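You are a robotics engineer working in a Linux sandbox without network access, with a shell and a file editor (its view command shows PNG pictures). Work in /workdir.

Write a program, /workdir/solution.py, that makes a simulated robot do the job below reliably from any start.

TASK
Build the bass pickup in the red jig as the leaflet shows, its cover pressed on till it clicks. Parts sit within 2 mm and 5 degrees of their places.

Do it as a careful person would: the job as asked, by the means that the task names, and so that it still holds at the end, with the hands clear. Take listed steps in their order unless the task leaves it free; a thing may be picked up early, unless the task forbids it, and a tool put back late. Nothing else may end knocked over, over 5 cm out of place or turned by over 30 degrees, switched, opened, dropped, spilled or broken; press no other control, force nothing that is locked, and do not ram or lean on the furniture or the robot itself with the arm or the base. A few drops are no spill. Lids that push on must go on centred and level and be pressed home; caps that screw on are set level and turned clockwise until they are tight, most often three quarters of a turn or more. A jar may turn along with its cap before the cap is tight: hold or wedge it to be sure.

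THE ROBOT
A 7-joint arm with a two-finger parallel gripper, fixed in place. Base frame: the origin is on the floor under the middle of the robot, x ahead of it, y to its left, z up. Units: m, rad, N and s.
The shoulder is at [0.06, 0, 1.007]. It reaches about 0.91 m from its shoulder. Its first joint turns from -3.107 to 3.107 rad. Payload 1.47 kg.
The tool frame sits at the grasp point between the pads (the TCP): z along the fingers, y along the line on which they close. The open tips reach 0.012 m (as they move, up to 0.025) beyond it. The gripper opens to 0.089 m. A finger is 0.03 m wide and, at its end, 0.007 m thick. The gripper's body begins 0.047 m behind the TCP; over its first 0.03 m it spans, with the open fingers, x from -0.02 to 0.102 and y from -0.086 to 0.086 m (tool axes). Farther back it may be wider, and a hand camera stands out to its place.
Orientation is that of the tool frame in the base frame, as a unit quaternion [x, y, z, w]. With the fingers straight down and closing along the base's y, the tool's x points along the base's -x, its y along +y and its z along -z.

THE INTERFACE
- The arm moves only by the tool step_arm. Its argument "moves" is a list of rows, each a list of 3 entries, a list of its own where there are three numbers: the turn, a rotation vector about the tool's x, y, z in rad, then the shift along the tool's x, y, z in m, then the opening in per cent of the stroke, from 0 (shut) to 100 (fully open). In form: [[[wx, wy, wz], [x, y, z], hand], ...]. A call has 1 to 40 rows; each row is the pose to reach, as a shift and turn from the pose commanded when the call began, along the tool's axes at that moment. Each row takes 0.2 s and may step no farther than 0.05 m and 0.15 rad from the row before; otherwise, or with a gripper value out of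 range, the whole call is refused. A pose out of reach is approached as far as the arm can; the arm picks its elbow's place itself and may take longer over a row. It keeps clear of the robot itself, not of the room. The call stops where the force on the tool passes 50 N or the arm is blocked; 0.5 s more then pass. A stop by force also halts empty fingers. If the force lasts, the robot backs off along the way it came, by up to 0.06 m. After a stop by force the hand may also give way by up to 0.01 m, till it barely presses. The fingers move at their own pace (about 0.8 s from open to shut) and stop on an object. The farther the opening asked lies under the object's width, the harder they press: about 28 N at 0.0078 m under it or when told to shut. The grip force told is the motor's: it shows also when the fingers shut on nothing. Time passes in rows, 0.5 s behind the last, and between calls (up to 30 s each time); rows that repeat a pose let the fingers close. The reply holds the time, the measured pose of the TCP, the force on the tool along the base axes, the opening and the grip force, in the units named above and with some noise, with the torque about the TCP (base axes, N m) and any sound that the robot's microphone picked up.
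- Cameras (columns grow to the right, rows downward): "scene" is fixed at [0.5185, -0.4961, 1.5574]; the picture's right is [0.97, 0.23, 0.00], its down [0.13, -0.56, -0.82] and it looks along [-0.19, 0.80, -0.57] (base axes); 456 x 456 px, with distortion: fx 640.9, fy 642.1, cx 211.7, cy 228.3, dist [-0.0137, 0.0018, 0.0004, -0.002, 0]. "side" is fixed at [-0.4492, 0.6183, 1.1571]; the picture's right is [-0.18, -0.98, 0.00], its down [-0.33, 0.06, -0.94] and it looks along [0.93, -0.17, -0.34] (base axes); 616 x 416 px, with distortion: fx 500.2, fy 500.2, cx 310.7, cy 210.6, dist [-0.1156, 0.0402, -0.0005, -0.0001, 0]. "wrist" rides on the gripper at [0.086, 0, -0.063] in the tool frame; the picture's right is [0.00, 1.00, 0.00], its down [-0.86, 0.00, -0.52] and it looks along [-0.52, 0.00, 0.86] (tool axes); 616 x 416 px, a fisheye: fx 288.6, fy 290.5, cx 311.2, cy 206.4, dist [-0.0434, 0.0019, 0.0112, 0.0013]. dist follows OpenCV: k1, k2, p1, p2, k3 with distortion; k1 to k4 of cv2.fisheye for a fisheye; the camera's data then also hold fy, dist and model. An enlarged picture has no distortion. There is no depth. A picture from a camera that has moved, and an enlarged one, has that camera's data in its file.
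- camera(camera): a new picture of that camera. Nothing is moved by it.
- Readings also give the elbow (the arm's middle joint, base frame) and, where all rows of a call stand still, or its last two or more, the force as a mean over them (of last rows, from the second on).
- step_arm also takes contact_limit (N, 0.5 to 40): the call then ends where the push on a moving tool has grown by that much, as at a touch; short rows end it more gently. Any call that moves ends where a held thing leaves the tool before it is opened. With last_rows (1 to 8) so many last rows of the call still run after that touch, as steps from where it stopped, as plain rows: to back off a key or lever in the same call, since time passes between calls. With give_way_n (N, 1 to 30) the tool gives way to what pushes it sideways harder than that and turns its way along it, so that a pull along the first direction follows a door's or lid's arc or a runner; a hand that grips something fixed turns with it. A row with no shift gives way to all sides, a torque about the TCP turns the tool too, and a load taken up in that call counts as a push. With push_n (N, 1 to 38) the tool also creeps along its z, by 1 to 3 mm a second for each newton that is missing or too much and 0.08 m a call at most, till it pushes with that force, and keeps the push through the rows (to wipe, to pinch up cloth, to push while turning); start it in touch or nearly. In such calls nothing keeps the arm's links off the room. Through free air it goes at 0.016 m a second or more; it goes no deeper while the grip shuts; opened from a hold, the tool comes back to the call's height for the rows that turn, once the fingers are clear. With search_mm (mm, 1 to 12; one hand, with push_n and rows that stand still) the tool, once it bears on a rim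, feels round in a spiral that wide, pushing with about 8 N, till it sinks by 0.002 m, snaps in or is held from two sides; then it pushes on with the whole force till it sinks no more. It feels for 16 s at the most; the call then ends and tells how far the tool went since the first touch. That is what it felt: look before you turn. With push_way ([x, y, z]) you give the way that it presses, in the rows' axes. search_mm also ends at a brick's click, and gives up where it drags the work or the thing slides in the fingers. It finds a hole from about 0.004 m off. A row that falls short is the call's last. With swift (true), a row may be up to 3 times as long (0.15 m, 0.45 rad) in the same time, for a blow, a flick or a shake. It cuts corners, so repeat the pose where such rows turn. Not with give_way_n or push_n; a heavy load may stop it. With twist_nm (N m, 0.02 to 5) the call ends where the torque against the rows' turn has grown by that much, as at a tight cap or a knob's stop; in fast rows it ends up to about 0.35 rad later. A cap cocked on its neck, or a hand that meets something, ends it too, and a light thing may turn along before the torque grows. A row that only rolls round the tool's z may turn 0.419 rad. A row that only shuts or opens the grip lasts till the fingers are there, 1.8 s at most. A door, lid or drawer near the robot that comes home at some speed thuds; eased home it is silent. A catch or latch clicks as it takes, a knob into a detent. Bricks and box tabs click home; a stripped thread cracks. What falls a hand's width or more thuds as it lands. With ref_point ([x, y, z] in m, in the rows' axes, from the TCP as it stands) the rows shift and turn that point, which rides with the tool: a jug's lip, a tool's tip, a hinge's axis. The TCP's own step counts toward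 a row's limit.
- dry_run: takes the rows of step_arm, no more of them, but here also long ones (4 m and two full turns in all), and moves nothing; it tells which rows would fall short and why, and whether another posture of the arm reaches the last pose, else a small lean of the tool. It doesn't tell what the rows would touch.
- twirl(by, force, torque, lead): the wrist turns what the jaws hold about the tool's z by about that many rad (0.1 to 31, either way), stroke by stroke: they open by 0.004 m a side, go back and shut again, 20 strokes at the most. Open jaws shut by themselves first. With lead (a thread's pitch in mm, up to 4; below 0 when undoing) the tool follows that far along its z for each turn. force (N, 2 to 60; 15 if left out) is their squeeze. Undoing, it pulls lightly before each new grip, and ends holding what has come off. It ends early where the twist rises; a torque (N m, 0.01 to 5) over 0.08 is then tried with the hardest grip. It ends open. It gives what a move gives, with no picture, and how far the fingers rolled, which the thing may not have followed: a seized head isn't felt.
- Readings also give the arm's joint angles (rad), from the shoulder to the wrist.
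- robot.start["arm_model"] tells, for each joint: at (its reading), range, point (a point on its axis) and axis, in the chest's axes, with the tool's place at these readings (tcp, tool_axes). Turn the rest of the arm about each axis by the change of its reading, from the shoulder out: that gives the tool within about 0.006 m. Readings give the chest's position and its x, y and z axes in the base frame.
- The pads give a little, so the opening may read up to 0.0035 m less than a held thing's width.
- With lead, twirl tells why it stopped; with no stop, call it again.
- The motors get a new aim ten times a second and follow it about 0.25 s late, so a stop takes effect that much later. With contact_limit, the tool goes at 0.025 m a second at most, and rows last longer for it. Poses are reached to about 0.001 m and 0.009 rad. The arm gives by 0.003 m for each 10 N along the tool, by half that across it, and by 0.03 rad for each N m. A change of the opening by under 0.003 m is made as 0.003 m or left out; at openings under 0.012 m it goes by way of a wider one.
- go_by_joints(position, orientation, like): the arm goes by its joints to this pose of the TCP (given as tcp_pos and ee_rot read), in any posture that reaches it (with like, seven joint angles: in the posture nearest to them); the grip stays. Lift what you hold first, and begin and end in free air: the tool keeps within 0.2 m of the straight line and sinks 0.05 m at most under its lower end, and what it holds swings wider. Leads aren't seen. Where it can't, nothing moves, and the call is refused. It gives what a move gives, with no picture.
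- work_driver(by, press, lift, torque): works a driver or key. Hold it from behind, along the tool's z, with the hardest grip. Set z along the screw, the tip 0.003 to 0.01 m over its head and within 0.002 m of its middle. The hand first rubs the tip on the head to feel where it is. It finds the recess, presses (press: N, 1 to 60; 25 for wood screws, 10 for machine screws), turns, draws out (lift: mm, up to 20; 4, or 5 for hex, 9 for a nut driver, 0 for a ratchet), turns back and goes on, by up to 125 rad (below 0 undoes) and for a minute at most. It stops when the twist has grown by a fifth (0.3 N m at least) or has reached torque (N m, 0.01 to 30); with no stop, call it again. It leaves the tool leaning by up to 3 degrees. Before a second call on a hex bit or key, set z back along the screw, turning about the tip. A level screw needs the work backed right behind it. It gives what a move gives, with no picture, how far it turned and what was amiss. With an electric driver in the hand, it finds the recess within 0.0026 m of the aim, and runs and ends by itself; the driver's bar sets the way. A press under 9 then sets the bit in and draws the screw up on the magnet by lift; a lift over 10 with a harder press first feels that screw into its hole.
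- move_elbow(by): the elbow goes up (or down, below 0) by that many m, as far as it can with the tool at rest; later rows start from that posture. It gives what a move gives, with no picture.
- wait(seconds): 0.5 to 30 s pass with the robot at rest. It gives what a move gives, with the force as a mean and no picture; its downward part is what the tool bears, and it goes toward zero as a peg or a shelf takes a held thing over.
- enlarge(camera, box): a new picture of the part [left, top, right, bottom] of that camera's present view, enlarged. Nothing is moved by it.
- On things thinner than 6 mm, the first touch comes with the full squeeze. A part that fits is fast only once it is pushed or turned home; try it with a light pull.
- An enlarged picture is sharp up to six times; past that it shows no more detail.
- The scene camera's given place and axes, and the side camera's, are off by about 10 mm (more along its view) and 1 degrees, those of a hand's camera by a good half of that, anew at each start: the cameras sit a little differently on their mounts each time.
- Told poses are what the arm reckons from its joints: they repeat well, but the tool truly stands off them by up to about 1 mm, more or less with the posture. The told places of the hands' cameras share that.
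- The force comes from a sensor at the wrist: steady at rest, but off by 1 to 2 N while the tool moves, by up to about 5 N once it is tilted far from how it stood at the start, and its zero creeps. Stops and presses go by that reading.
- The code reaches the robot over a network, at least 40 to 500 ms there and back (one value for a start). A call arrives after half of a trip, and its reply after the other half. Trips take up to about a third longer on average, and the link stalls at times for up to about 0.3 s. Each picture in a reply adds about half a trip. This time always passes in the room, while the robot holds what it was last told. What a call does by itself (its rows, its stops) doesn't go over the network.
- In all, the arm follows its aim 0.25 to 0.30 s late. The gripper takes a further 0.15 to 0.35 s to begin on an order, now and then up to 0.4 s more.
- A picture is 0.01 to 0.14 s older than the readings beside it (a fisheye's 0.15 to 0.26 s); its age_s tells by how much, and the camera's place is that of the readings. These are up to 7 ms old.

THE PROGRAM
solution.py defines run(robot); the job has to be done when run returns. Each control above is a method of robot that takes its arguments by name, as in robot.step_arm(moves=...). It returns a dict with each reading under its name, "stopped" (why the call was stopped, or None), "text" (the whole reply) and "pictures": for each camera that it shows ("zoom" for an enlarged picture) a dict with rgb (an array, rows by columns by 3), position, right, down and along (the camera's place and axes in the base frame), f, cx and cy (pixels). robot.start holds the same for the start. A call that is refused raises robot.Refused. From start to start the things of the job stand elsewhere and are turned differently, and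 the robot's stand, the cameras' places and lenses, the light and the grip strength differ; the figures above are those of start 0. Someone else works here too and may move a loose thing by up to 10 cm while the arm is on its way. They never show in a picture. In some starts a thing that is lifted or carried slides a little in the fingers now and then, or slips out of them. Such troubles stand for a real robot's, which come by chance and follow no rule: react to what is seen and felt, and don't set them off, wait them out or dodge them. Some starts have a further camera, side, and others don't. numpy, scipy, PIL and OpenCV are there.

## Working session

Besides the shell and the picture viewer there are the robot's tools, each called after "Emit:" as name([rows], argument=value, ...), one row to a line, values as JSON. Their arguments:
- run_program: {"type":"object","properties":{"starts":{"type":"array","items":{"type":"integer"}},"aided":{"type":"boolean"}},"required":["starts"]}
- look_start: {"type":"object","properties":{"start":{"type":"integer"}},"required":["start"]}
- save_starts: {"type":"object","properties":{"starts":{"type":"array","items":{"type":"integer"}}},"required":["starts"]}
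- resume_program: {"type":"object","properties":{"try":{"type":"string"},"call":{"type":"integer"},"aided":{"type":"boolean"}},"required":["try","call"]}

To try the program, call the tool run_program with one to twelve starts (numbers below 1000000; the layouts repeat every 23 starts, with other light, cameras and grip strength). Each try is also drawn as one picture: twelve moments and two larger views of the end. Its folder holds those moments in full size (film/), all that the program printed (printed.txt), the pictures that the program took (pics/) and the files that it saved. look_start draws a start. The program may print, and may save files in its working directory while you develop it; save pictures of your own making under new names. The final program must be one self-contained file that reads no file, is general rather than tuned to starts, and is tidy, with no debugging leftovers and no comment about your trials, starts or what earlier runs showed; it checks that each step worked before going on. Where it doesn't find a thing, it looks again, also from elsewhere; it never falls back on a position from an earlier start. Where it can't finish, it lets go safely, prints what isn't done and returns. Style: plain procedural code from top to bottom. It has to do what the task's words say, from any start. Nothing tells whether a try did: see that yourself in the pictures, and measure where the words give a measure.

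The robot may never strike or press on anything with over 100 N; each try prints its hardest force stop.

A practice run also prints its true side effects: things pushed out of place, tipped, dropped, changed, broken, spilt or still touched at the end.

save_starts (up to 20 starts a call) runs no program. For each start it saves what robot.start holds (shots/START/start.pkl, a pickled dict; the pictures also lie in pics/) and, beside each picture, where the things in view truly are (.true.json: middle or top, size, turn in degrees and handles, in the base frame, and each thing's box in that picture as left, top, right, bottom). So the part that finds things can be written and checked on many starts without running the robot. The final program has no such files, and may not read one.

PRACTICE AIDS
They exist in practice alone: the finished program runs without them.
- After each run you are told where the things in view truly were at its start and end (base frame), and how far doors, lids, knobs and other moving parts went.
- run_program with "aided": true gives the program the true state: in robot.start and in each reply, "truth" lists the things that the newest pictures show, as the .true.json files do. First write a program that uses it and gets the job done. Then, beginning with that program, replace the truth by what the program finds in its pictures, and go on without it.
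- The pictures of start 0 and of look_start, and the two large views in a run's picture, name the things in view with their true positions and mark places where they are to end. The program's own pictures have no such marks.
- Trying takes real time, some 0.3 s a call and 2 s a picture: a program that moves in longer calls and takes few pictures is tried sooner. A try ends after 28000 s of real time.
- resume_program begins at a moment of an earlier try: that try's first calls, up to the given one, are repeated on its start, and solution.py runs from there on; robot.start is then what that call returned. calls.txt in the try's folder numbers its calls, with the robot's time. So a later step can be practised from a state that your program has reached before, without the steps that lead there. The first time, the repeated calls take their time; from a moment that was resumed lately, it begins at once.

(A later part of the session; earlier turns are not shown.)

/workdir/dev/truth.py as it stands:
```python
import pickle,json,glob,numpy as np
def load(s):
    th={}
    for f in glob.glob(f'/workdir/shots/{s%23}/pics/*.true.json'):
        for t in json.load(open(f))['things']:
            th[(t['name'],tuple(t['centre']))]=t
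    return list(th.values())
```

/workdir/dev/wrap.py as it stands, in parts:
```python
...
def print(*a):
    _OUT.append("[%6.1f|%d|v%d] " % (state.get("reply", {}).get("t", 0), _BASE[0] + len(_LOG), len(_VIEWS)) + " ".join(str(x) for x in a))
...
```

```bash
cd /workdir; sed -n 250,290p src/f_find.py; cat src/c_cam.py src/d_fit.py
```

```text
    """
    screens = state["leaflet"] + thing_boxes(known + state["built"])
    taken = [thing for thing in state["built"] if thing["kind"] in (kind, "magnet" if kind == "coil" else kind)]
    masked = state["leaflet"] + thing_boxes(known + taken) + boxes_of("jig", state["jig"])[1:]
    masks = [open_pixels(view, masked) for view in views]
    options = []
    for posture in [np.eye(3)] + ([turn(TOPPLED[kind])] if kind in TOPPLED else []):
        maps = [likeness(view, kind) for view in views]
        for centre, yaw, _ in candidates(kind, posture, views, maps, masks, area)[:wanted + 2 + wanted // 2]:
            showing = [view for view in views if in_picture(view, project(view, centre), -20)]
            options.append(settle_on(kind, posture, centre, yaw, showing, screens))
    sure = [thing for thing in sort_out(options, taken, screens) if thing["merit"] > 0.65]
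    if thorough and len(sure) < wanted:
        masks = [open_pixels(view, masked + thing_boxes(sure)) for view in views]
        maps = [loose_likeness(view, kind) for view in views]
        signed = [np.float32(alike / 255 - 0.5) * (mask > 0) for alike, mask in zip(maps, masks)]
        posture = turn(TOPPLED[kind]) if kind == "pole" else np.eye(3)
        inner = area[0], min(area[1], 0.28), min(area[2], 0.16)
        for centre, yaw, _ in candidates(kind, posture, views, maps, masks, inner)[:5]:
            showing = [index for index, view in enumerate(views) if in_picture(view, project(view, centre), -20)]
            options.append(tumble(kind, centre, yaw, [views[i] for i in showing], [signed[i] for i in showing], screens))
    return sort_out(options, taken, screens)[:wanted]


def overlap(thing, other):
    """Whether two things take up the same room."""
    return gaps(boxes_of(thing["kind"], thing["pose"], 0.3)[:1], boxes_of(other["kind"], other["pose"], 0.3)[:1]).min() < -1.5 * MM


def gaps(boxes, others):
    """How far apart each pair of boxes is at the least; below zero they overlap."""
    first, second = np.array([box[0] for box in boxes])[:, None], np.array([box[0] for box in others])[None]
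    axes = [np.swapaxes(side[..., :3, :3], -1, -2) for side in np.broadcast_arrays(first, second)]
    crossed = np.cross(axes[0][..., :, None, :], axes[1][..., None, :, :]).reshape(len(boxes), len(others), 9, 3)
    ways = unit(np.concatenate(axes + [crossed + 1e-7 * axes[0][..., :1, :]], axis=2))
    extent = np.abs(ways @ first[..., :3, :3]) @ np.array([box[1] for box in boxes])[:, None, :, None]
    extent += np.abs(ways @ second[..., :3, :3]) @ np.array([box[1] for box in others])[None, :, :, None]
    return (np.abs(ways @ (second - first)[..., :3, 3:]) - extent).max((2, 3))


# ---------------------------------------------------------------- pictures

def make_view(picture):
    """A picture with its camera's pose (right, down, along) and lens."""
    axes = np.stack([picture["right"], picture["down"], picture["along"]], 1)
    return {"image": picture["rgb"].astype(np.float32), "camera": pose_of(picture["position"], axes),
            "focal": np.array([picture["f"], picture.get("fy", picture["f"])]),
            "centre": np.array([picture["cx"], picture["cy"]]),
            "fisheye": picture.get("model") == "fisheye", "dist": picture.get("dist")}


def project(view, points):
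    """Pixels of base-frame points. Points behind the camera land far outside the picture."""
    local = (points - view["camera"][:3, 3]) @ view["camera"][:3, :3]
    flat = local[..., :2] / np.maximum(local[..., 2:], 1e-4)
    if view["dist"] is not None:
        k = view["dist"]
        radius = np.maximum(np.linalg.norm(flat, axis=-1, keepdims=True), 1e-9)
        if view["fisheye"]:
            angle = np.arctan(radius)
            flat = flat / radius * angle * (1 + k[0] * angle ** 2 + k[1] * angle ** 4 + k[2] * angle ** 6)
        else:
            flat = flat * (1 + k[0] * np.minimum(radius, 1) ** 2 + k[1] * np.minimum(radius, 1) ** 4)
    return np.where(local[..., 2:] > 0.01, flat * view["focal"] + view["centre"], -1e4)


def sample(image, pixels, border=cv2.BORDER_CONSTANT):
    pixels = np.clip(pixels, -1e4, 1e4).astype(np.float32)
    return cv2.remap(image, pixels[..., 0], pixels[..., 1], cv2.INTER_LINEAR, borderMode=border)


def in_picture(view, pixels, margin=3):
    return np.all((pixels > margin) & (pixels < np.array(view["image"].shape[1::-1]) - 1 - margin), axis=-1)


def plane_grid(frame, half_length, half_width, step):
    """Base-frame points of a grid in the x-y plane of a frame, as rows (y) by columns (x)."""
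    x, y = np.meshgrid(np.arange(-half_length, half_length, step), np.arange(-half_width, half_width, step))
    return apply(frame, np.stack([x, y, 0 * x], -1))


def take_view(robot, points):
    """An enlarged picture from the hand's camera that covers these points. The arm has to be at rest."""
    lens = dict(state["lens"], camera=state["tool"] @ state["mount"])
    pixels = project(lens, points)
    height, width = lens["image"].shape[:2]
    half = int(np.clip(np.ptp(pixels, axis=0).max() / 2 + 6, 52, 150))
    u, v = np.clip((pixels.min(0) + pixels.max(0)) / 2, half, (width - half, height - half)).astype(int).tolist()
    reply = robot.enlarge(camera="wrist", box=[u - half, v - half, u + half, v + half])
    view = make_view(reply["pictures"]["zoom"])
    view["tool"] = pose_of(state["tool"][:3, 3], view["camera"][:3, :3] @ CAMERA_AXES.T)
    view["camera"] = view["tool"] @ state["mount"]
    view["gap"] = state["gap"]
    return view


def looking_pose(point, distance, heading, slant=22 * DEG, lean=np.zeros(3)):
    """A tool pose from which the camera sees the point at this distance and slant to the fingers."""
    sight = state["mount"][:3, 3] + distance * np.array([-np.sin(slant), 0, np.cos(slant)])
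    rotation = tool_pose(point, heading, lean)[:3, :3]
    return pose_of(point - rotation @ sight, rotation)


# ---------------------------------------------------------------- fitting shapes to edges

def outline(half_length, half_width, radius, spacing=2.0):
    """Points (mm) round a rounded rectangle, with their outward normals."""
    points, normals = [], []
    halves = np.array([half_length, half_width])
    for quarter, corner in enumerate([(1, 1), (-1, 1), (-1, -1), (1, -1)]):
        normal = np.array([np.cos(quarter * np.pi / 2), np.sin(quarter * np.pi / 2)]).round()
        along = np.array([-normal[1], normal[0]])
        straight = np.abs(along) @ halves - radius
        count = int(np.ceil(straight / spacing * (2 if straight < 15 else 1))) if straight > 1 else 0
        for t in (np.arange(count) + 0.5) / max(count, 1) * 2 - 1:
            points.append(normal * halves + along * t * straight)
            normals.append(normal)
        count = int(np.clip(np.ceil(radius * 1.2), 2, 7)) if radius else 0
        for angle in (quarter + (np.arange(count) + 0.5) / max(count, 1)) * np.pi / 2:
            normals.append(np.array([np.cos(angle), np.sin(angle)]))
            points.append(corner * (halves - radius) + radius * normals[-1])
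    return np.c_[points, np.zeros(len(points))], np.c_[normals, np.zeros(len(points))]


def rims(kind):
    """The level edges of a shape: points (m), the normals of their side faces, and +1 on top or -1 below."""
    if kind not in state["rims"]:
        parts = []
        for x, y, half_length, half_width, radius, bottom, top in SHAPES[kind]:
            points, normals = outline(half_length, half_width, radius)
            parts += [(points + (x, y, z), normals, np.full(len(points), side)) for z, side in ((top, 1), (bottom, -1))]
        for x, y, radius in HOLES.get(kind, []):
            points, normals = outline(radius, radius, radius)
            parts.append((points + (x, y, SHAPES[kind][0][6]), -normals, np.ones(len(points))))
        points, normals, sides = (np.concatenate(column) for column in zip(*parts))
        state["rims"][kind] = points * MM, normals, sides
    return state["rims"][kind]


def boxes_of(kind, pose, shrink=0.0):
    """A shape's prisms as boxes (pose of the middle, half sizes); rounded ones may be shrunk to lie inside."""
    return [(pose @ pose_of(MM * np.array([x, y, (bottom + top) / 2])),
             MM * np.array([half_length - shrink * radius, half_width - shrink * radius, (top - bottom) / 2]))
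            for x, y, half_length, half_width, radius, bottom, top in SHAPES[kind]]


def finger_boxes(tool, gap, margin=0.0, stroke=0.0):
    """Boxes round the fingers and their links, as they sweep from this gap to one wider by the stroke."""
    tip = tip_reach(gap)
    boxes = []
    for inner, outer, top, bottom, half_width in ((0, 7, 40, 0, 15), (7, 14, 34, 16, 15), (2, 23, 50, 32, 17), (2, 36, 85, 48, 19)):
        outer += stroke / MM / 2
        for side in (-1, 1):
            middle = (0, side * (gap / 2 + MM * (inner + outer) / 2), tip - MM * (top + bottom) / 2)
            boxes.append((tool @ pose_of(middle), MM * np.array([half_width, (outer - inner) / 2, (top - bottom) / 2]) + margin))
    return boxes


def hand_boxes(tool, gap, stroke=0.0):
    """Boxes round the fingers, the gripper's body, the wrist and the camera."""
    parts = (((0, 0, -63), (22, 55, 17)), ((-4, 0, -200), (49, 60, 122)), ((62, 0, -80), (43, 32, 34)))
    return finger_boxes(tool, gap, stroke=stroke) + [(tool @ pose_of(MM * np.array(at)), MM * np.array(half)) for at, half in parts]


def hidden(eye, points, boxes):
    """Which points a box hides from the eye."""
    poses, halves = np.array([box[0] for box in boxes]), np.array([box[1] for box in boxes])[:, None]
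    origin = np.einsum("bij,bi->bj", poses[:, :3, :3], eye - poses[:, :3, 3])[:, None]
    rays = (points - eye) @ poses[:, :3, :3] + 1e-12
    first, second = (-halves - origin) / rays, (halves - origin) / rays
    enter, leave = np.minimum(first, second).max(-1), np.maximum(first, second).min(-1)
    return np.any((enter < leave) & (leave > 0) & (enter < 1 - 0.5 * MM / np.linalg.norm(points - eye, axis=1)), axis=0)


def visible_edges(kind, pose, view, screens):
    """Points and directions, in the shape's own frame, of the edges that show in a view."""
    eye = apply(inverse(pose), view["camera"][:3, 3])
    points, normals, sides = rims(kind)
    sight = unit(eye - points)
    facing = np.maximum(np.sum(sight * normals, 1), sight[:, 2] * sides) > 0.08
    points, directions = [points[facing]], [np.cross(UP, normals[facing])]
    for x, y, half_length, _, radius, bottom, top in SHAPES[kind]:
        if radius == half_length and radius != 3.9:
            flank = unit(np.cross(UP, eye - MM * np.array([x, y, 0]))) * radius
            heights = np.linspace(bottom + 1.5, top - 1.5, 8)
            points.append(MM * np.array([(x, y, z) + side * flank for z in heights for side in (-1, 1)]))
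            directions.append(np.tile(UP, (16, 1)))
    points, directions = np.concatenate(points), np.concatenate(directions)
    placed = apply(pose, points)
    boxes = boxes_of(kind, pose, 0.3) + finger_boxes(view["tool"], view["gap"], 0.3 * MM) + list(screens)
    keep = in_picture(view, project(view, placed)) & ~hidden(view["camera"][:3, 3], placed, boxes)
    return points[keep], directions[keep]


def find_edges(view, points, directions, reach):
    """Looks across each projected edge for a colour step: where it is, the way across, its offset and strength."""
    pixels = project(view, points)
    along = unit(project(view, points + 0.1 * MM * directions) - pixels)
    across = along[:, ::-1] * (1, -1)
    step = max(0.5, reach / 8)
    offsets = np.arange(-np.ceil(2 * reach / step) - 3, np.ceil(2 * reach / step) + 4) * step
    track = pixels[:, None] + across[:, None] * offsets[:, None]
    profile = sum(sample(view["image"], track + k * along[:, None], cv2.BORDER_REPLICATE) for k in (-1.2, 0, 1.2)) / 3
    slope = np.linalg.norm(gaussian_filter1d(profile, 1.4, axis=1, order=1), axis=2) / 0.5
    strength = slope / (profile.mean((1, 2))[:, None] + 25)
    peaks = (slope[:, 1:-1] >= slope[:, :-2]) & (slope[:, 1:-1] > slope[:, 2:])
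    merit = peaks * np.sqrt(strength[:, 1:-1]) * np.exp(-0.5 * (offsets[1:-1] / reach) ** 2)
    rows, best = np.arange(len(points)), merit.argmax(1) + 1
    before, peak, after = slope[rows, best - 1], slope[rows, best], slope[rows, best + 1]
    offset = offsets[best] + step * np.clip(0.5 * (before - after) / np.minimum(before - 2 * peak + after, -1e-6), -1, 1)
    return pixels + across * offset[:, None], across, offset, np.clip((strength[rows, best] - 0.015) / 0.06, 0, 1)


def fit_shape(kind, pose, views, slack, reaches=(3.0, 2.0, 1.2, 0.7, 0.4), screens=(), axes=np.eye(3), prior=None):
    """Fits a shape's pose to the edges in some views.

    slack says how far the pose is thought to be from the prior, along (mm) and about (degrees) the given axes.
    reaches are the distances (mm) within which edges are sought, round by round.
    Returns the pose and the share of its edges that were found.
    """
    prior = pose if prior is None else prior
    middle = MM * UP * (SHAPES[kind][0][5] + SHAPES[kind][0][6]) / 2
    stiffness = np.kron(np.eye(2), axes.T) / (np.array(slack) * np.repeat([MM, DEG], 3))[:, None]
    support = 0.0
    for reach in reaches:
        jacobians, offsets, weights, scales = [], [], [], []
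        centre = apply(pose, middle)
        for view in views:
            points, directions = visible_edges(kind, pose, view, screens)
            if len(points) < 6:
                continue
            points = apply(pose, points)
            sight = points - view["camera"][:3, 3]
            depth = sight @ view["camera"][:3, 2]
            scale = max(1.2, reach * MM * view["focal"][0] / depth.mean())
            _, across, offset, weight = find_edges(view, points, directions @ pose[:3, :3].T, scale)
            sideways = across @ view["camera"][:3, :2].T
            gradient = (sideways - np.outer(np.sum(sideways * sight, 1) / depth, view["camera"][:3, 2]))
            gradient *= view["focal"][0] / depth[:, None]
            jacobians.append(np.c_[gradient, np.cross(points - centre, gradient)])
            offsets.append(offset)
            weights.append(weight)
            scales.append(np.full(len(points), scale))
        if not jacobians:
            return pose, 0.0
        jacobian, offset, weight, scale = (np.concatenate(column) for column in (jacobians, offsets, weights, scales))
        away = np.r_[centre - apply(prior, middle), turn_vector(pose[:3, :3] @ prior[:3, :3].T)]
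        change = np.zeros(6)
        for _ in range(4):
            robust = weight / (1 + ((offset - jacobian @ change) / (0.5 * scale)) ** 2) / np.maximum(1.5, 0.6 * scale) ** 2
            change = np.linalg.solve((jacobian.T * robust) @ jacobian + stiffness.T @ stiffness,
                                     jacobian.T @ (robust * offset) - stiffness.T @ stiffness @ away)
        support = float(np.mean(weight * np.exp(-0.5 * ((offset - jacobian @ change) / scale * 1.3) ** 2)))
        rotation = turn(change[3:]) @ pose[:3, :3]
        pose = pose_of(centre + change[:3] - rotation @ middle, rotation)
    return pose, support
```

```bash
cd /workdir; cat src/e_jig.py src/z_main.py; cat dev/build.sh dev/wrap.py dev/drop.py dev/ev.sh; ls dev
```

```text
# ---------------------------------------------------------------- the jig and the camera's mount

def spot_jig(view, height):
    """The rough pose of a red slab of the jig's size that lies on light wood, and how well it matches."""
    step = 2 * MM
    grid = plane_grid(pose_of((0.2, 0.1, height)), 0.85, 0.95, step)
    red, green, blue = np.moveaxis(sample(view["image"], project(view, grid)) + 3, -1, 0)
    reddish = cv2.morphologyEx(np.uint8((red > 1.45 * green) & (red > 1.45 * blue) & (green < 1.45 * blue)),
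                               cv2.MORPH_OPEN, np.ones((3, 3)))
    woody = (red > 0.95 * green) & (red < 1.5 * green) & (green > 1.18 * blue)
    best, best_merit = None, 0.3
    for contour in cv2.findContours(reddish, cv2.RETR_EXTERNAL, cv2.CHAIN_APPROX_SIMPLE)[0]:
        (u, v), size, angle = cv2.minAreaRect(contour)
        misfit = np.abs(np.log(np.maximum(sorted(size), 1) * step / (0.092, 0.150))).sum()
        place = grid[0, 0] + (u * step, v * step, 0)
        if misfit > 1.0 or np.linalg.norm(place - SHOULDER) > 0.85:
            continue
        inside = cv2.fillConvexPoly(np.zeros_like(reddish), cv2.convexHull(contour), 1)
        ring = cv2.dilate(inside, np.ones((21, 21))) > cv2.dilate(inside, np.ones((7, 7)))
        merit = woody[ring].mean() * (1 - 0.5 * misfit)
        if merit > best_merit:
            yaw = angle * DEG + (np.pi / 2 if size[0] < size[1] else 0)
            best, best_merit = level_pose(place, yaw), merit
    return best, best_merit


def look_from_above(robot, point):
    """Takes the hand high over a point and returns the wide picture of its camera."""
    for heading in (150, -150, 100, -100):
        if go_by_joints(robot, looking_pose(point, 0.37, heading * DEG, 31 * DEG)):
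            take_readings(robot.wait(seconds=0.5), 0.4)
            return make_view(robot.camera(camera="wrist")["pictures"]["wrist"])
    return None


def find_jig(robot):
    """Spots the jig in the first pictures, or else by looking round, and confirms it from above."""
    spotted = [spot_jig(make_view(picture), USUAL_JIG_HEIGHT) for picture in robot.start["pictures"].values()]
    spotted = [(pose[:3, 3], merit) for pose, merit in spotted if pose is not None]
    votes = [sum(merit for other, merit in spotted if np.linalg.norm(other - place) < 0.1) + own for place, own in spotted]
    places = [spotted[index][0] for index in np.argsort(votes)[::-1]]
    places += [(0.06 + 0.55 * np.cos(a), 0.55 * np.sin(a), USUAL_JIG_HEIGHT) for a in DEG * np.array([40, 0, 80, -40, -80])]
    for place in places:
        for _ in range(2):
            view = look_from_above(robot, np.array(place))
            jig = spot_jig(view, USUAL_JIG_HEIGHT)[0] if view else None
            if jig is None:
                break
            if np.linalg.norm(jig[:3, 3] - place) < 0.12:
                return jig
            place = jig[:3, 3]
    raise Trouble("the red jig was not found")


def fit_jig_alone(view, height):
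    """The jig's pose as one view shows it, whatever the error of the camera's place."""
    rough = spot_jig(view, height)[0]
    if rough is None:
        return None, 0.0
    sight = unit(rough[:3, 3] - view["camera"][:3, 3])
    fits = [fit_shape("jig", shifted(rough, sight * far), [view], (20, 20, 20, 1.5, 1.5, 5), (5, 4, 3, 2, 1.2, 0.7, 0.4, 0.4))
            for far in (-0.03, -0.015, 0, 0.015, 0.03)]
    return max(fits, key=lambda fit: fit[1])


def touching_pose(point, yaw):
    """The upright tool pose at which the shut fingertips touch a point, their edge lying along this direction."""
    heading = wrap(2 * (yaw - azimuth(point))) / 2
    return tool_pose(point + UP * tip_reach(0), heading)


def feel_jig_top(robot, jig):
    """The height of the jig's top, by a light touch of the fingertips in its middle."""
    tool = touching_pose(jig[:3, 3], yaw_of(jig))
    go_by_joints(robot, shifted(tool, UP * 0.11))
    state["opening"] = 0.0
    move(robot, shifted(tool, UP * 0.035), 0.02, rest=2)
    for depth, stride in ((0.07, 0.004), (0.008, 0.001)):
        if move(robot, shifted(state["aim"], -UP * depth), stride, contact_limit=2):
            raise Trouble("the jig's top was not felt")
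        height = state["tool"][2, 3] - tip_reach(0)
        move(robot, shifted(state["aim"], UP * 0.005))
    state["opening"] = STROKE
    move(robot, shifted(state["aim"], UP * 0.05))
    return height


def sight_jig(view, jig):
    """Where the jig's edges are in a view, or None if it does not show well."""
    seen, support = fit_jig_alone(view, jig[2, 3])
    if support < 0.4:
        return None
    seen = seen if seen[:3, 0] @ jig[:3, 0] > 0 else seen @ level_pose(0, np.pi)
    points, directions = visible_edges("jig", seen, view, ())
    pixels, across, _, weight = find_edges(view, apply(seen, points), directions @ seen[:3, :3].T, 1.5)
    weight *= np.select([points[:, 2] > 2 * MM, np.abs(points[:, 2] + 2 * MM) < 1.5 * MM], [1.0, 0.5], 0.0)
    return {"view": view, "points": points, "pixels": pixels, "across": across * weight[:, None], "place": seen[:3, 3]}


def fit_mount(sightings, jig):
    """The camera's mount and the jig's pose on which all sightings agree; the jig's height stays as given."""
    def unpack(x):
        return pose_of(CAMERA_PLACE + x[:3], turn(x[3:6]) @ CAMERA_AXES), level_pose((x[6], x[7], jig[2, 3]), x[8])

    def misfits(x):
        mount, pose = unpack(x)
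        pixels = [project(dict(one["view"], camera=one["view"]["tool"] @ mount), apply(pose, one["points"])) for one in sightings]
        return np.concatenate([np.sum((there - one["pixels"]) * one["across"], 1) for there, one in zip(pixels, sightings)])

    result = least_squares(misfits, np.r_[np.zeros(6), jig[:2, 3], yaw_of(jig)], loss="soft_l1", f_scale=0.7, x_scale=0.001)
    if np.median(np.abs(result.fun)) > 1.5:
        raise Trouble("the views of the jig do not agree")
    return unpack(result.x)


def calibrate(robot, jig):
    """Finds the jig exactly and how the hand's camera sits on its mount, from views round the jig and a touch on it."""
    corners = MM * np.array([(a * 90, b * 60, 0) for a, b in CORNERS])
    sightings = []
    for heading, distance, aside in ((150, 0.26, 0.09), (90, 0.17, 0), (30, 0.24, -0.09), (-30, 0.17, 0),
                                     (-90, 0.26, 0.09), (-90, 0.26, -0.09), (-150, 0.17, 0)):
        pose = looking_pose(jig[:3, 3], distance, heading * DEG) @ pose_of((0, aside, 0))
        if joint_angles(pose) is not None and move(robot, pose, rest=2):
            sightings.append(sight_jig(take_view(robot, apply(jig, corners)), jig))
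    sightings = [one for one in sightings if one]
    if len(sightings) < 3:
        raise Trouble("the jig was not seen clearly")
    jig[:3, 3] = np.mean([one["place"] for one in sightings], axis=0)
    jig[2, 3] = feel_jig_top(robot, jig)
    state["mount"], jig = fit_mount(sightings, jig)
    state["jig"] = jig if jig[:2, 1] @ (jig[:2, 3] - SHOULDER[:2]) > 0 else jig @ level_pose(0, np.pi)
    state["kit"] = state["jig"]
    measure_wood([one["view"] for one in sightings])


def track_jig(views, screens):
    """Follows the jig, which slides on the board when it is pushed, and all that is in it. Returns its pose as seen."""
    jig, screens = state["jig"], screens + thing_boxes(state["built"])
    seen, support = fit_shape("jig", jig, views, (3, 3, 0.4, 0.2, 0.2, 2), screens=screens)
    for x, y, yaw in [(0, 0, 0)] + [(5 * a, 5 * b, 2 * c) for a, b in CORNERS for c in (-1, 1)]:
        if support < 0.7:
            start = jig @ level_pose(MM * np.array([x, y, 0]), yaw * DEG)
            fit = fit_shape("jig", start, views, (6, 6, 0.4, 0.2, 0.2, 4), (5, 4, 3, 2, 1.2, 0.7, 0.4), screens)
            seen, support = max((seen, support), fit, key=lambda fit: fit[1])
    print("  jig support %.2f" % support, (apply(inverse(jig), seen[:3, 3]) / MM).round(1), "%.1f" % (wrap(yaw_of(seen) - yaw_of(jig)) / DEG))  #D
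    if support < 0.5:
        return None
    place_jig(level_pose(np.r_[seen[:2, 3], jig[2, 3]], yaw_of(seen)))
    return seen


def place_jig(jig):
    change = jig @ inverse(state["jig"])
    state.update(jig=jig, built=[dict(thing, pose=change @ thing["pose"]) for thing in state["built"]])


def begin(robot):
    model = robot.start["arm_model"]
    state.clear()
    state.update(arm={key: np.array(value) for key, value in model.items()}, chest=robot.start["chest position"],
                 mount=pose_of(CAMERA_PLACE, CAMERA_AXES), lens=make_view(robot.start["pictures"]["wrist"]),
                 opening=STROKE, rims={}, built=[], things=[], leaflet=[], ghosts=[], held=None, stale=1, doubt=False, rolls=0)
    state["arm"]["axis"] = unit(state["arm"]["axis"])
    take_readings(robot.start)


def run(robot):
    begin(robot)
    resume(robot)  #D
    try:
        calibrate(robot, find_jig(robot))
        build(robot)
        snapshot()  #D
        press_cover(robot)
        print("The pickup is built and its cover is pressed home.")
    except (Trouble, Mishap, robot.Refused) as trouble:
        print("Stopped, as %s. Not done: %s." % (trouble, ", ".join(open_steps() + ["pressing the cover on"])))
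    clear_hand(robot)
# build.sh dev [RUN CALL] | build.sh final
cd /workdir
if [ "$1" = final ]; then cat src/[a-z]_*.py | grep -v '#D$' > solution.py
else cat src/[a-z]_*.py > solution.py
  if [ -n "$2" ]; then echo "RESUME = ('$2', $3)" >> solution.py; else echo "RESUME = None" >> solution.py; fi
  echo "LAST = ${LAST:-99}" >> solution.py; cat dev/wrap.py >> solution.py; [ -n "$EXTRA" ] && cat $EXTRA >> solution.py; fi
python3 -m py_compile solution.py && wc -l solution.py


# ---- development logging (not part of the final program)
import pickle as _pk, time as _tm, traceback as _tb
_LOG = []
_run = run
_take_view = take_view
_VIEWS = []
def take_view(robot, points):
    v = _take_view(robot, points)
    _VIEWS.append(dict(v, image=v["image"].astype(np.uint8), t=state["reply"].get("t"), call=len(_LOG), held=dict(state["held"]) if state.get("held") else None, built=list(state.get("built", [])),
                       things=[{k: x for k, x in t.items() if k != "views"} for t in state.get("things", [])]))
    return v
class _Proxy:
    def __init__(self, robot): self.r = robot; self.start = robot.start; self.Refused = robot.Refused
    def __getattr__(self, name):
        def call(**kw):
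            reply = getattr(self.r, name)(**kw)
            _LOG.append((name, kw, {k: v for k, v in reply.items() if k != "pictures"}))
            return reply
        return call
_OUT = []
def print(*a):
    _OUT.append("[%6.1f|%d|v%d] " % (state.get("reply", {}).get("t", 0), _BASE[0] + len(_LOG), len(_VIEWS)) + " ".join(str(x) for x in a))
_SNAPS = {}
_BASE = [0, -1]
def _light(x):
    return [{k: v for k, v in t.items() if k != "views"} for t in x]
def snapshot():
    import copy
    keep = {k: v for k, v in state.items() if k not in ("lens", "rims", "things")}
    keep["things"] = _light(state["things"])
    _SNAPS[_BASE[0] + len(_LOG)] = copy.deepcopy(keep)
    print("=== snapshot call" if len(state["built"]) != _BASE[1] else "--- again", _BASE[0] + len(_LOG), "built", len(state["built"])); _BASE[1] = len(state["built"])
def resume(robot):
    if RESUME:
        d = _pk.load(open("/workdir/runs/%s/log.pkl" % RESUME[0], "rb"))
        state.update(d["snaps"][RESUME[1]]); _BASE[0] = RESUME[1]; state.setdefault("doubt", False); state.setdefault("rolls", 0)
        for t in state["built"]:
            t.setdefault("seat", min(SEATS[t["kind"]], key=lambda s: np.linalg.norm(seat_pose(s)[:3, 3] - t["pose"][:3, 3])))
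_begin = begin
if RESUME:
    find_jig = lambda robot: None
    calibrate = lambda robot, jig: None
def begin(robot):
    if RESUME:
        d = _pk.load(open("/workdir/runs/%s/log.pkl" % RESUME[0], "rb"))
        state.clear(); state.update(rims={}, lens=dict(d["lens"], image=np.zeros((416, 616, 3))))
    else:
        _begin(robot)
def run(robot):
    np.set_printoptions(precision=4, suppress=True, linewidth=200)
    t0 = _tm.time()
    try:
        _run(_Proxy(robot))
    except Exception:
        print("CRASH", _tb.format_exc())
    keep = {k: v for k, v in state.items() if k not in ("views", "lens", "things", "detail")}
    keep["things"] = [{k: x for k, x in t.items() if k != "views"} for t in state.get("things", [])]
    _pk.dump({"snaps": _SNAPS, "lens": dict(state["lens"], image=None), "log": _LOG, "views": _VIEWS, "state": keep}, open("log.pkl", "wb"))
    print("real", round(_tm.time() - t0), "cpu", round(_tm.process_time()), "views", len(_VIEWS))
    open("dev.txt", "w").write("\n".join(_OUT) + "\n")
    import builtins
    builtins.print(_OUT[-2][-150:])

# ---- practice only: lets held parts fall on the way, to exercise the recovery
_RNG = np.random.default_rng()
_DROPS = {}
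_RATE = {"baseplate": 0.25, "magnet": 0.3, "spacer": 0.2, "coil": 0.35, "pole": 0.2, "cover": 0.5}
_plain_getattr = _Proxy.__getattr__
def _dropping(self, name):
    call = _plain_getattr(self, name)
    if name != "step_arm": return call
    def step(**kw):
        held = state.get("held")
        if held and len(kw) == 1 and len(kw["moves"]) >= 8 and kw["moves"][0][2] == 0 and _DROPS.get(held["kind"], 0) < (3 if held["kind"] == "pole" else 1) and _RNG.random() < _RATE[held["kind"]]:
            _DROPS[held["kind"]] = _DROPS.get(held["kind"], 0) + 1
            k = int(_RNG.integers(2, len(kw["moves"]) - 2))
            wide = min(100, 100 * (max(state["gap"], 0.006) + 0.008) / STROKE)
            rows = [[m[0], m[1], wide if i >= k else 0] for i, m in enumerate(kw["moves"][:k + 3])]
            print("INJECT drop", held["kind"], "row", k, "of", len(kw["moves"]))
            call(moves=rows)
            reply = dict(call(moves=[[[0, 0, 0], [0, 0, -0.04], wide]] * 2 + [[[0, 0, 0], [0, 0, -0.04], 0]] * 4))
            reply["stopped"] = "the held thing left the tool"
            return reply
        return call(**kw)
    return step
_Proxy.__getattr__ = _dropping
cd /workdir; L=($@); [ -z "$1" ] && L=($(seq 0 22)); h=$(( (${#L[@]}+1)/2 )); (python3 dev/evaldet.py 0 ${L[@]:0:$h} > /tmp/e1.txt 2>&1 & python3 dev/evaldet.py 0 ${L[@]:$h} > /tmp/e2.txt 2>&1; wait); cat /tmp/e1.txt /tmp/e2.txt | cut -c1-150 | grep -v "missed \[\]"
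build.sh
crop.py
dims.py
drop.py
drops.py
ev.sh
evaldet.py
evalplan.py
fitgeo.py
geo.py
k.py
k2.py
k3.py
k4.py
k5.py
k6.py
k7.py
lib.py
lib0.py
main_survey.py
over.py
recal.pkl
recal.py
redet.py
sheet.py
show.sh
src_018
src_019
src_020
stand.py
sum.py
truth.py
wrap.py
```

```bash
cd /workdir; cp -r src dev/src_mid; cat runs/01[89]_*/dev.txt runs/020_*/dev.txt | grep -B1 "closed:" | grep -v "^--" | python3 -c "
import sys,re,collections
d=collections.defaultdict(list); k=None
for l in sys.stdin:
    m=re.search(r'pick (\w+)',l)
    if m:k=m.group(1)
    m=re.search(r'gap ([\d.-]+) of ([\d.]+)',l)
    if m:d[k,m.group(2)].append(round(float(m.group(1))-float(m.group(2)),1))
for k,v in sorted(d.items()): v.sort(); print(k,len(v),v[:4],v[len(v)//2],v[-4:])
"; cat dev/evaldet.py dev/redet.py; cat dev/lib.py | head -60
```

```text
('baseplate', '26.4') 5 [-0.2, -0.2, 0.0, 0.0] 0.0 [-0.2, 0.0, 0.0, 0.0]
('baseplate', '53.6') 25 [-53.6, 0.2, 0.3, 0.3] 0.4 [0.4, 0.5, 0.5, 0.5]
('coil', '12.5') 1 [-12.5] -12.5 [-12.5]
('coil', '22.0') 65 [-22.0, -22.0, -0.2, -0.2] 0.0 [0.1, 0.1, 0.1, 0.1]
('cover', '53.0') 27 [-0.4, -0.3, -0.2, -0.2] -0.1 [0.3, 0.3, 0.3, 2.1]
('cover', '53.9') 2 [0.4, 0.6] 0.6 [0.4, 0.6]
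('magnet', '12.3') 28 [0.0, 0.0, 0.1, 0.1] 0.4 [0.6, 0.6, 0.7, 0.7]
('magnet', '5.6') 1 [0.4] 0.4 [0.4]
('magnet', '71.9') 2 [0.1, 0.1] 0.1 [0.1, 0.1]
('pole', '9.4') 234 [-9.4, -0.6, -0.3, -0.3] 0.0 [0.3, 0.3, 0.3, 0.3]
('spacer', '5.6') 65 [-5.6, -0.1, -0.1, -0.1] 0.0 [0.3, 0.3, 0.4, 0.4]
('spacer', '71.9') 6 [-0.1, 0.0, 0.1, 0.1] 0.1 [0.1, 0.1, 0.1, 0.2]
# evaldet.py verbose (k | RUN)... : the first survey of a layout / run against the truth
import sys,time,re; sys.path.insert(0,'/workdir/dev')
from lib import *
verbose=int(sys.argv[1])
for a in sys.argv[2:]:
    if a.isdigit():
        k=int(a); views,cal=survey(k); measure_wood(cal)
    else:
        k=int(a.split('start')[1])%23; d=load_run('/workdir/runs/'+a)
        snaps=d['snaps']; n=int(re.search(r'\|v(\d+)\] +jig support',open('/workdir/runs/%s/dev.txt'%a).read())[1])
        first=min(snaps); views=[v for v in d['views'][:n] if v['call']>first]; state['jig']=snaps[first]['jig']
    state['built']=[]; t0=time.time(); state['leaflet']=find_leaflet(views); found=[]
    for kind in COLOURS: found+=detect(kind,len(SEATS[kind]),views,(state['jig']@pose_of((0.04,-0.02,0)),0.40,0.22),found)
    T=truth(k); used=set(); bad=[]
    off=np.median([min((centre_of(f)-t['c'] for t in T if t['kind']==f['kind']),key=np.linalg.norm) for f in found],axis=0)
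    for f in found:
        c=centre_of(f) if f['kind']!='baseplate' else apply(f['pose'],(0,0,0.0085))
        j=min((i for i in range(len(T)) if T[i]['kind']==f['kind']),key=lambda i:np.linalg.norm(T[i]['c']-c)); t=T[j]
        e=(c-t['c']-off)/MM; tilt=np.degrees(np.arccos(abs(f['pose'][2,2])))
        ok=np.abs(e).max()<2.6 and (abs(tilt-min(t['tilt'],180-t['tilt']))<3.5 or (f['kind']=='spacer' and t['tilt']==90))
        if np.abs(e).max()<8: used.add(j)
        if not ok or verbose or f['merit']<0.55: bad.append(a+'   %-9s e %s tilt %.0f/%d merit %.2f n %.1f at %s'%(f['kind'],e.round(1),tilt,t['tilt'],f['merit'],f['count'],(apply(inverse(state['jig']),c)/MM).round()))
    print(a,'t %.1f'%(time.time()-t0),'missed',[(T[i]['kind'],T[i]['tilt'],(apply(inverse(state['jig']),T[i]['c'])/MM).round()) for i in range(len(T)) if i not in used])
    if bad: print('\n'.join(bad))
    if a.isdigit(): pickle.dump([{a:b for a,b in f.items() if a!='views'} for f in found]+[state['leaflet']],open(f'/tmp/det{k}.pkl','wb'))
# redet.py RUN first last kind [x y] : replays the thorough detection on views first..last and lists all options
import sys,time; sys.path.insert(0,'/workdir/dev')
from lib import *
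d=pickle.load(open('/workdir/runs/%s/log.pkl'%sys.argv[1],'rb')); a,b,kind=int(sys.argv[2]),int(sys.argv[3]),sys.argv[4]
state.clear(); state.update(d['state']); views=[dict(v,image=v['image'].astype(np.float32)) for v in d['views'][a:b+1]]
state['built']=views[0]['built']; state['rims']={}; state['ghosts']=[]
if views[0]['built']: state['jig']=views[0]['built'][0]['pose']
known=[t for t in d['views'][min(b+1,len(d['views'])-1)]['things'] if LOOKING_ORDER.index(t['kind'])<LOOKING_ORDER.index(kind)]
area=state["kit"] @ pose_of((0.04, -0.02, 0)), 0.4, 0.22
wanted=len(free_seats(kind))
if len(sys.argv)>5:
    known=views[0]['things']; r=half_sizes(kind).max()+0.05; wanted=1
    area=level_pose(apply(state['jig'],(float(sys.argv[5])*MM,float(sys.argv[6])*MM,0)),0),r,r
J=lambda p:(apply(inverse(state['jig']),p)/MM).round(0)
def wrapf(name):
    f=S[name]
    def g(kind,*a):
        t=f(kind,*a); c=a[1] if name=='settle_on' else a[0]
        print(name,J(c),'merit %.2f'%t['merit'],*((J(centre_of(t)),t['pose'][2,:3].round(2),np.round(colour_match(kind,t['pose'],t['views'],a[-1]),2)) if t['merit'] else ()))
        return t
    S[name]=g
wrapf('settle_on'); wrapf('tumble')
t0=time.time(); found=detect(kind,wanted,views,area,known,True)
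for t in found: print('=>',J(centre_of(t)),t['pose'][2,:3].round(2),'%.2f'%t['merit'])
print('%.0f s'%(time.time()-t0))
ims=[]
for t in found[-1:]:
  for v in t['views'][:4]:
    im=np.uint8(v['image']).copy(); p,_=visible_edges(kind,t['pose'],v,())
    for q in project(v,apply(t['pose'],p)): cv2.circle(im,tuple(np.int32(q.round()).tolist()),1,(0,255,255),-1)
    x0,y0=np.clip(project(v,centre_of(t)).astype(int)-170,0,276); ims.append(im[y0:y0+340,x0:x0+340])
if ims: cv2.imwrite('/tmp/s.png',np.hstack(ims)[...,::-1])
import sys,glob,pickle,numpy as np,cv2
sys.path.insert(0,'/workdir/dev')
from truth import load
np.set_printoptions(precision=4,suppress=True,linewidth=200)
src=''.join(open(f).read() for f in sorted(glob.glob('/workdir/src/[a-z]_*.py')))
S={}
exec(compile(src,'sol','exec'),S)
globals().update({k:v for k,v in S.items() if not k.startswith('__')})
def load_run(r):
    d=pickle.load(open(r+'/log.pkl','rb'))
    state.clear(); state.update(d['state']); state['rims']={}; state.setdefault('kit',state.get('jig'))
    for v in d['views']:
        v['image']=v['image'].astype(np.float32)
        v['camera']=v['tool']@state['mount']
    return d
def survey(k):
    r=glob.glob(f'/workdir/runs/01[012]_start{46+k}')[0]
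    d=load_run(r)
    return d['views'][d['state']['first']:], d['views'][:d['state']['first']]
KIND={'brass baseplate':'baseplate','bar magnet':'magnet','wooden spacer':'spacer','wound coil':'coil','steel pole piece':'pole','white pickup cover':'cover'}
def truth(k):
    return [dict(t,kind=KIND[t['name']],c=np.array(t['centre'])) for t in load(k) if t['name'] in KIND]
_survey=survey
def survey(k):
    views,cal=_survey(k)
    state['mount'],state['jig']=pickle.load(open('/workdir/dev/recal.pkl','rb'))[k]
    state['kit']=state['jig']
    for v in views+cal: v['camera']=v['tool']@state['mount']
    return views,cal
```

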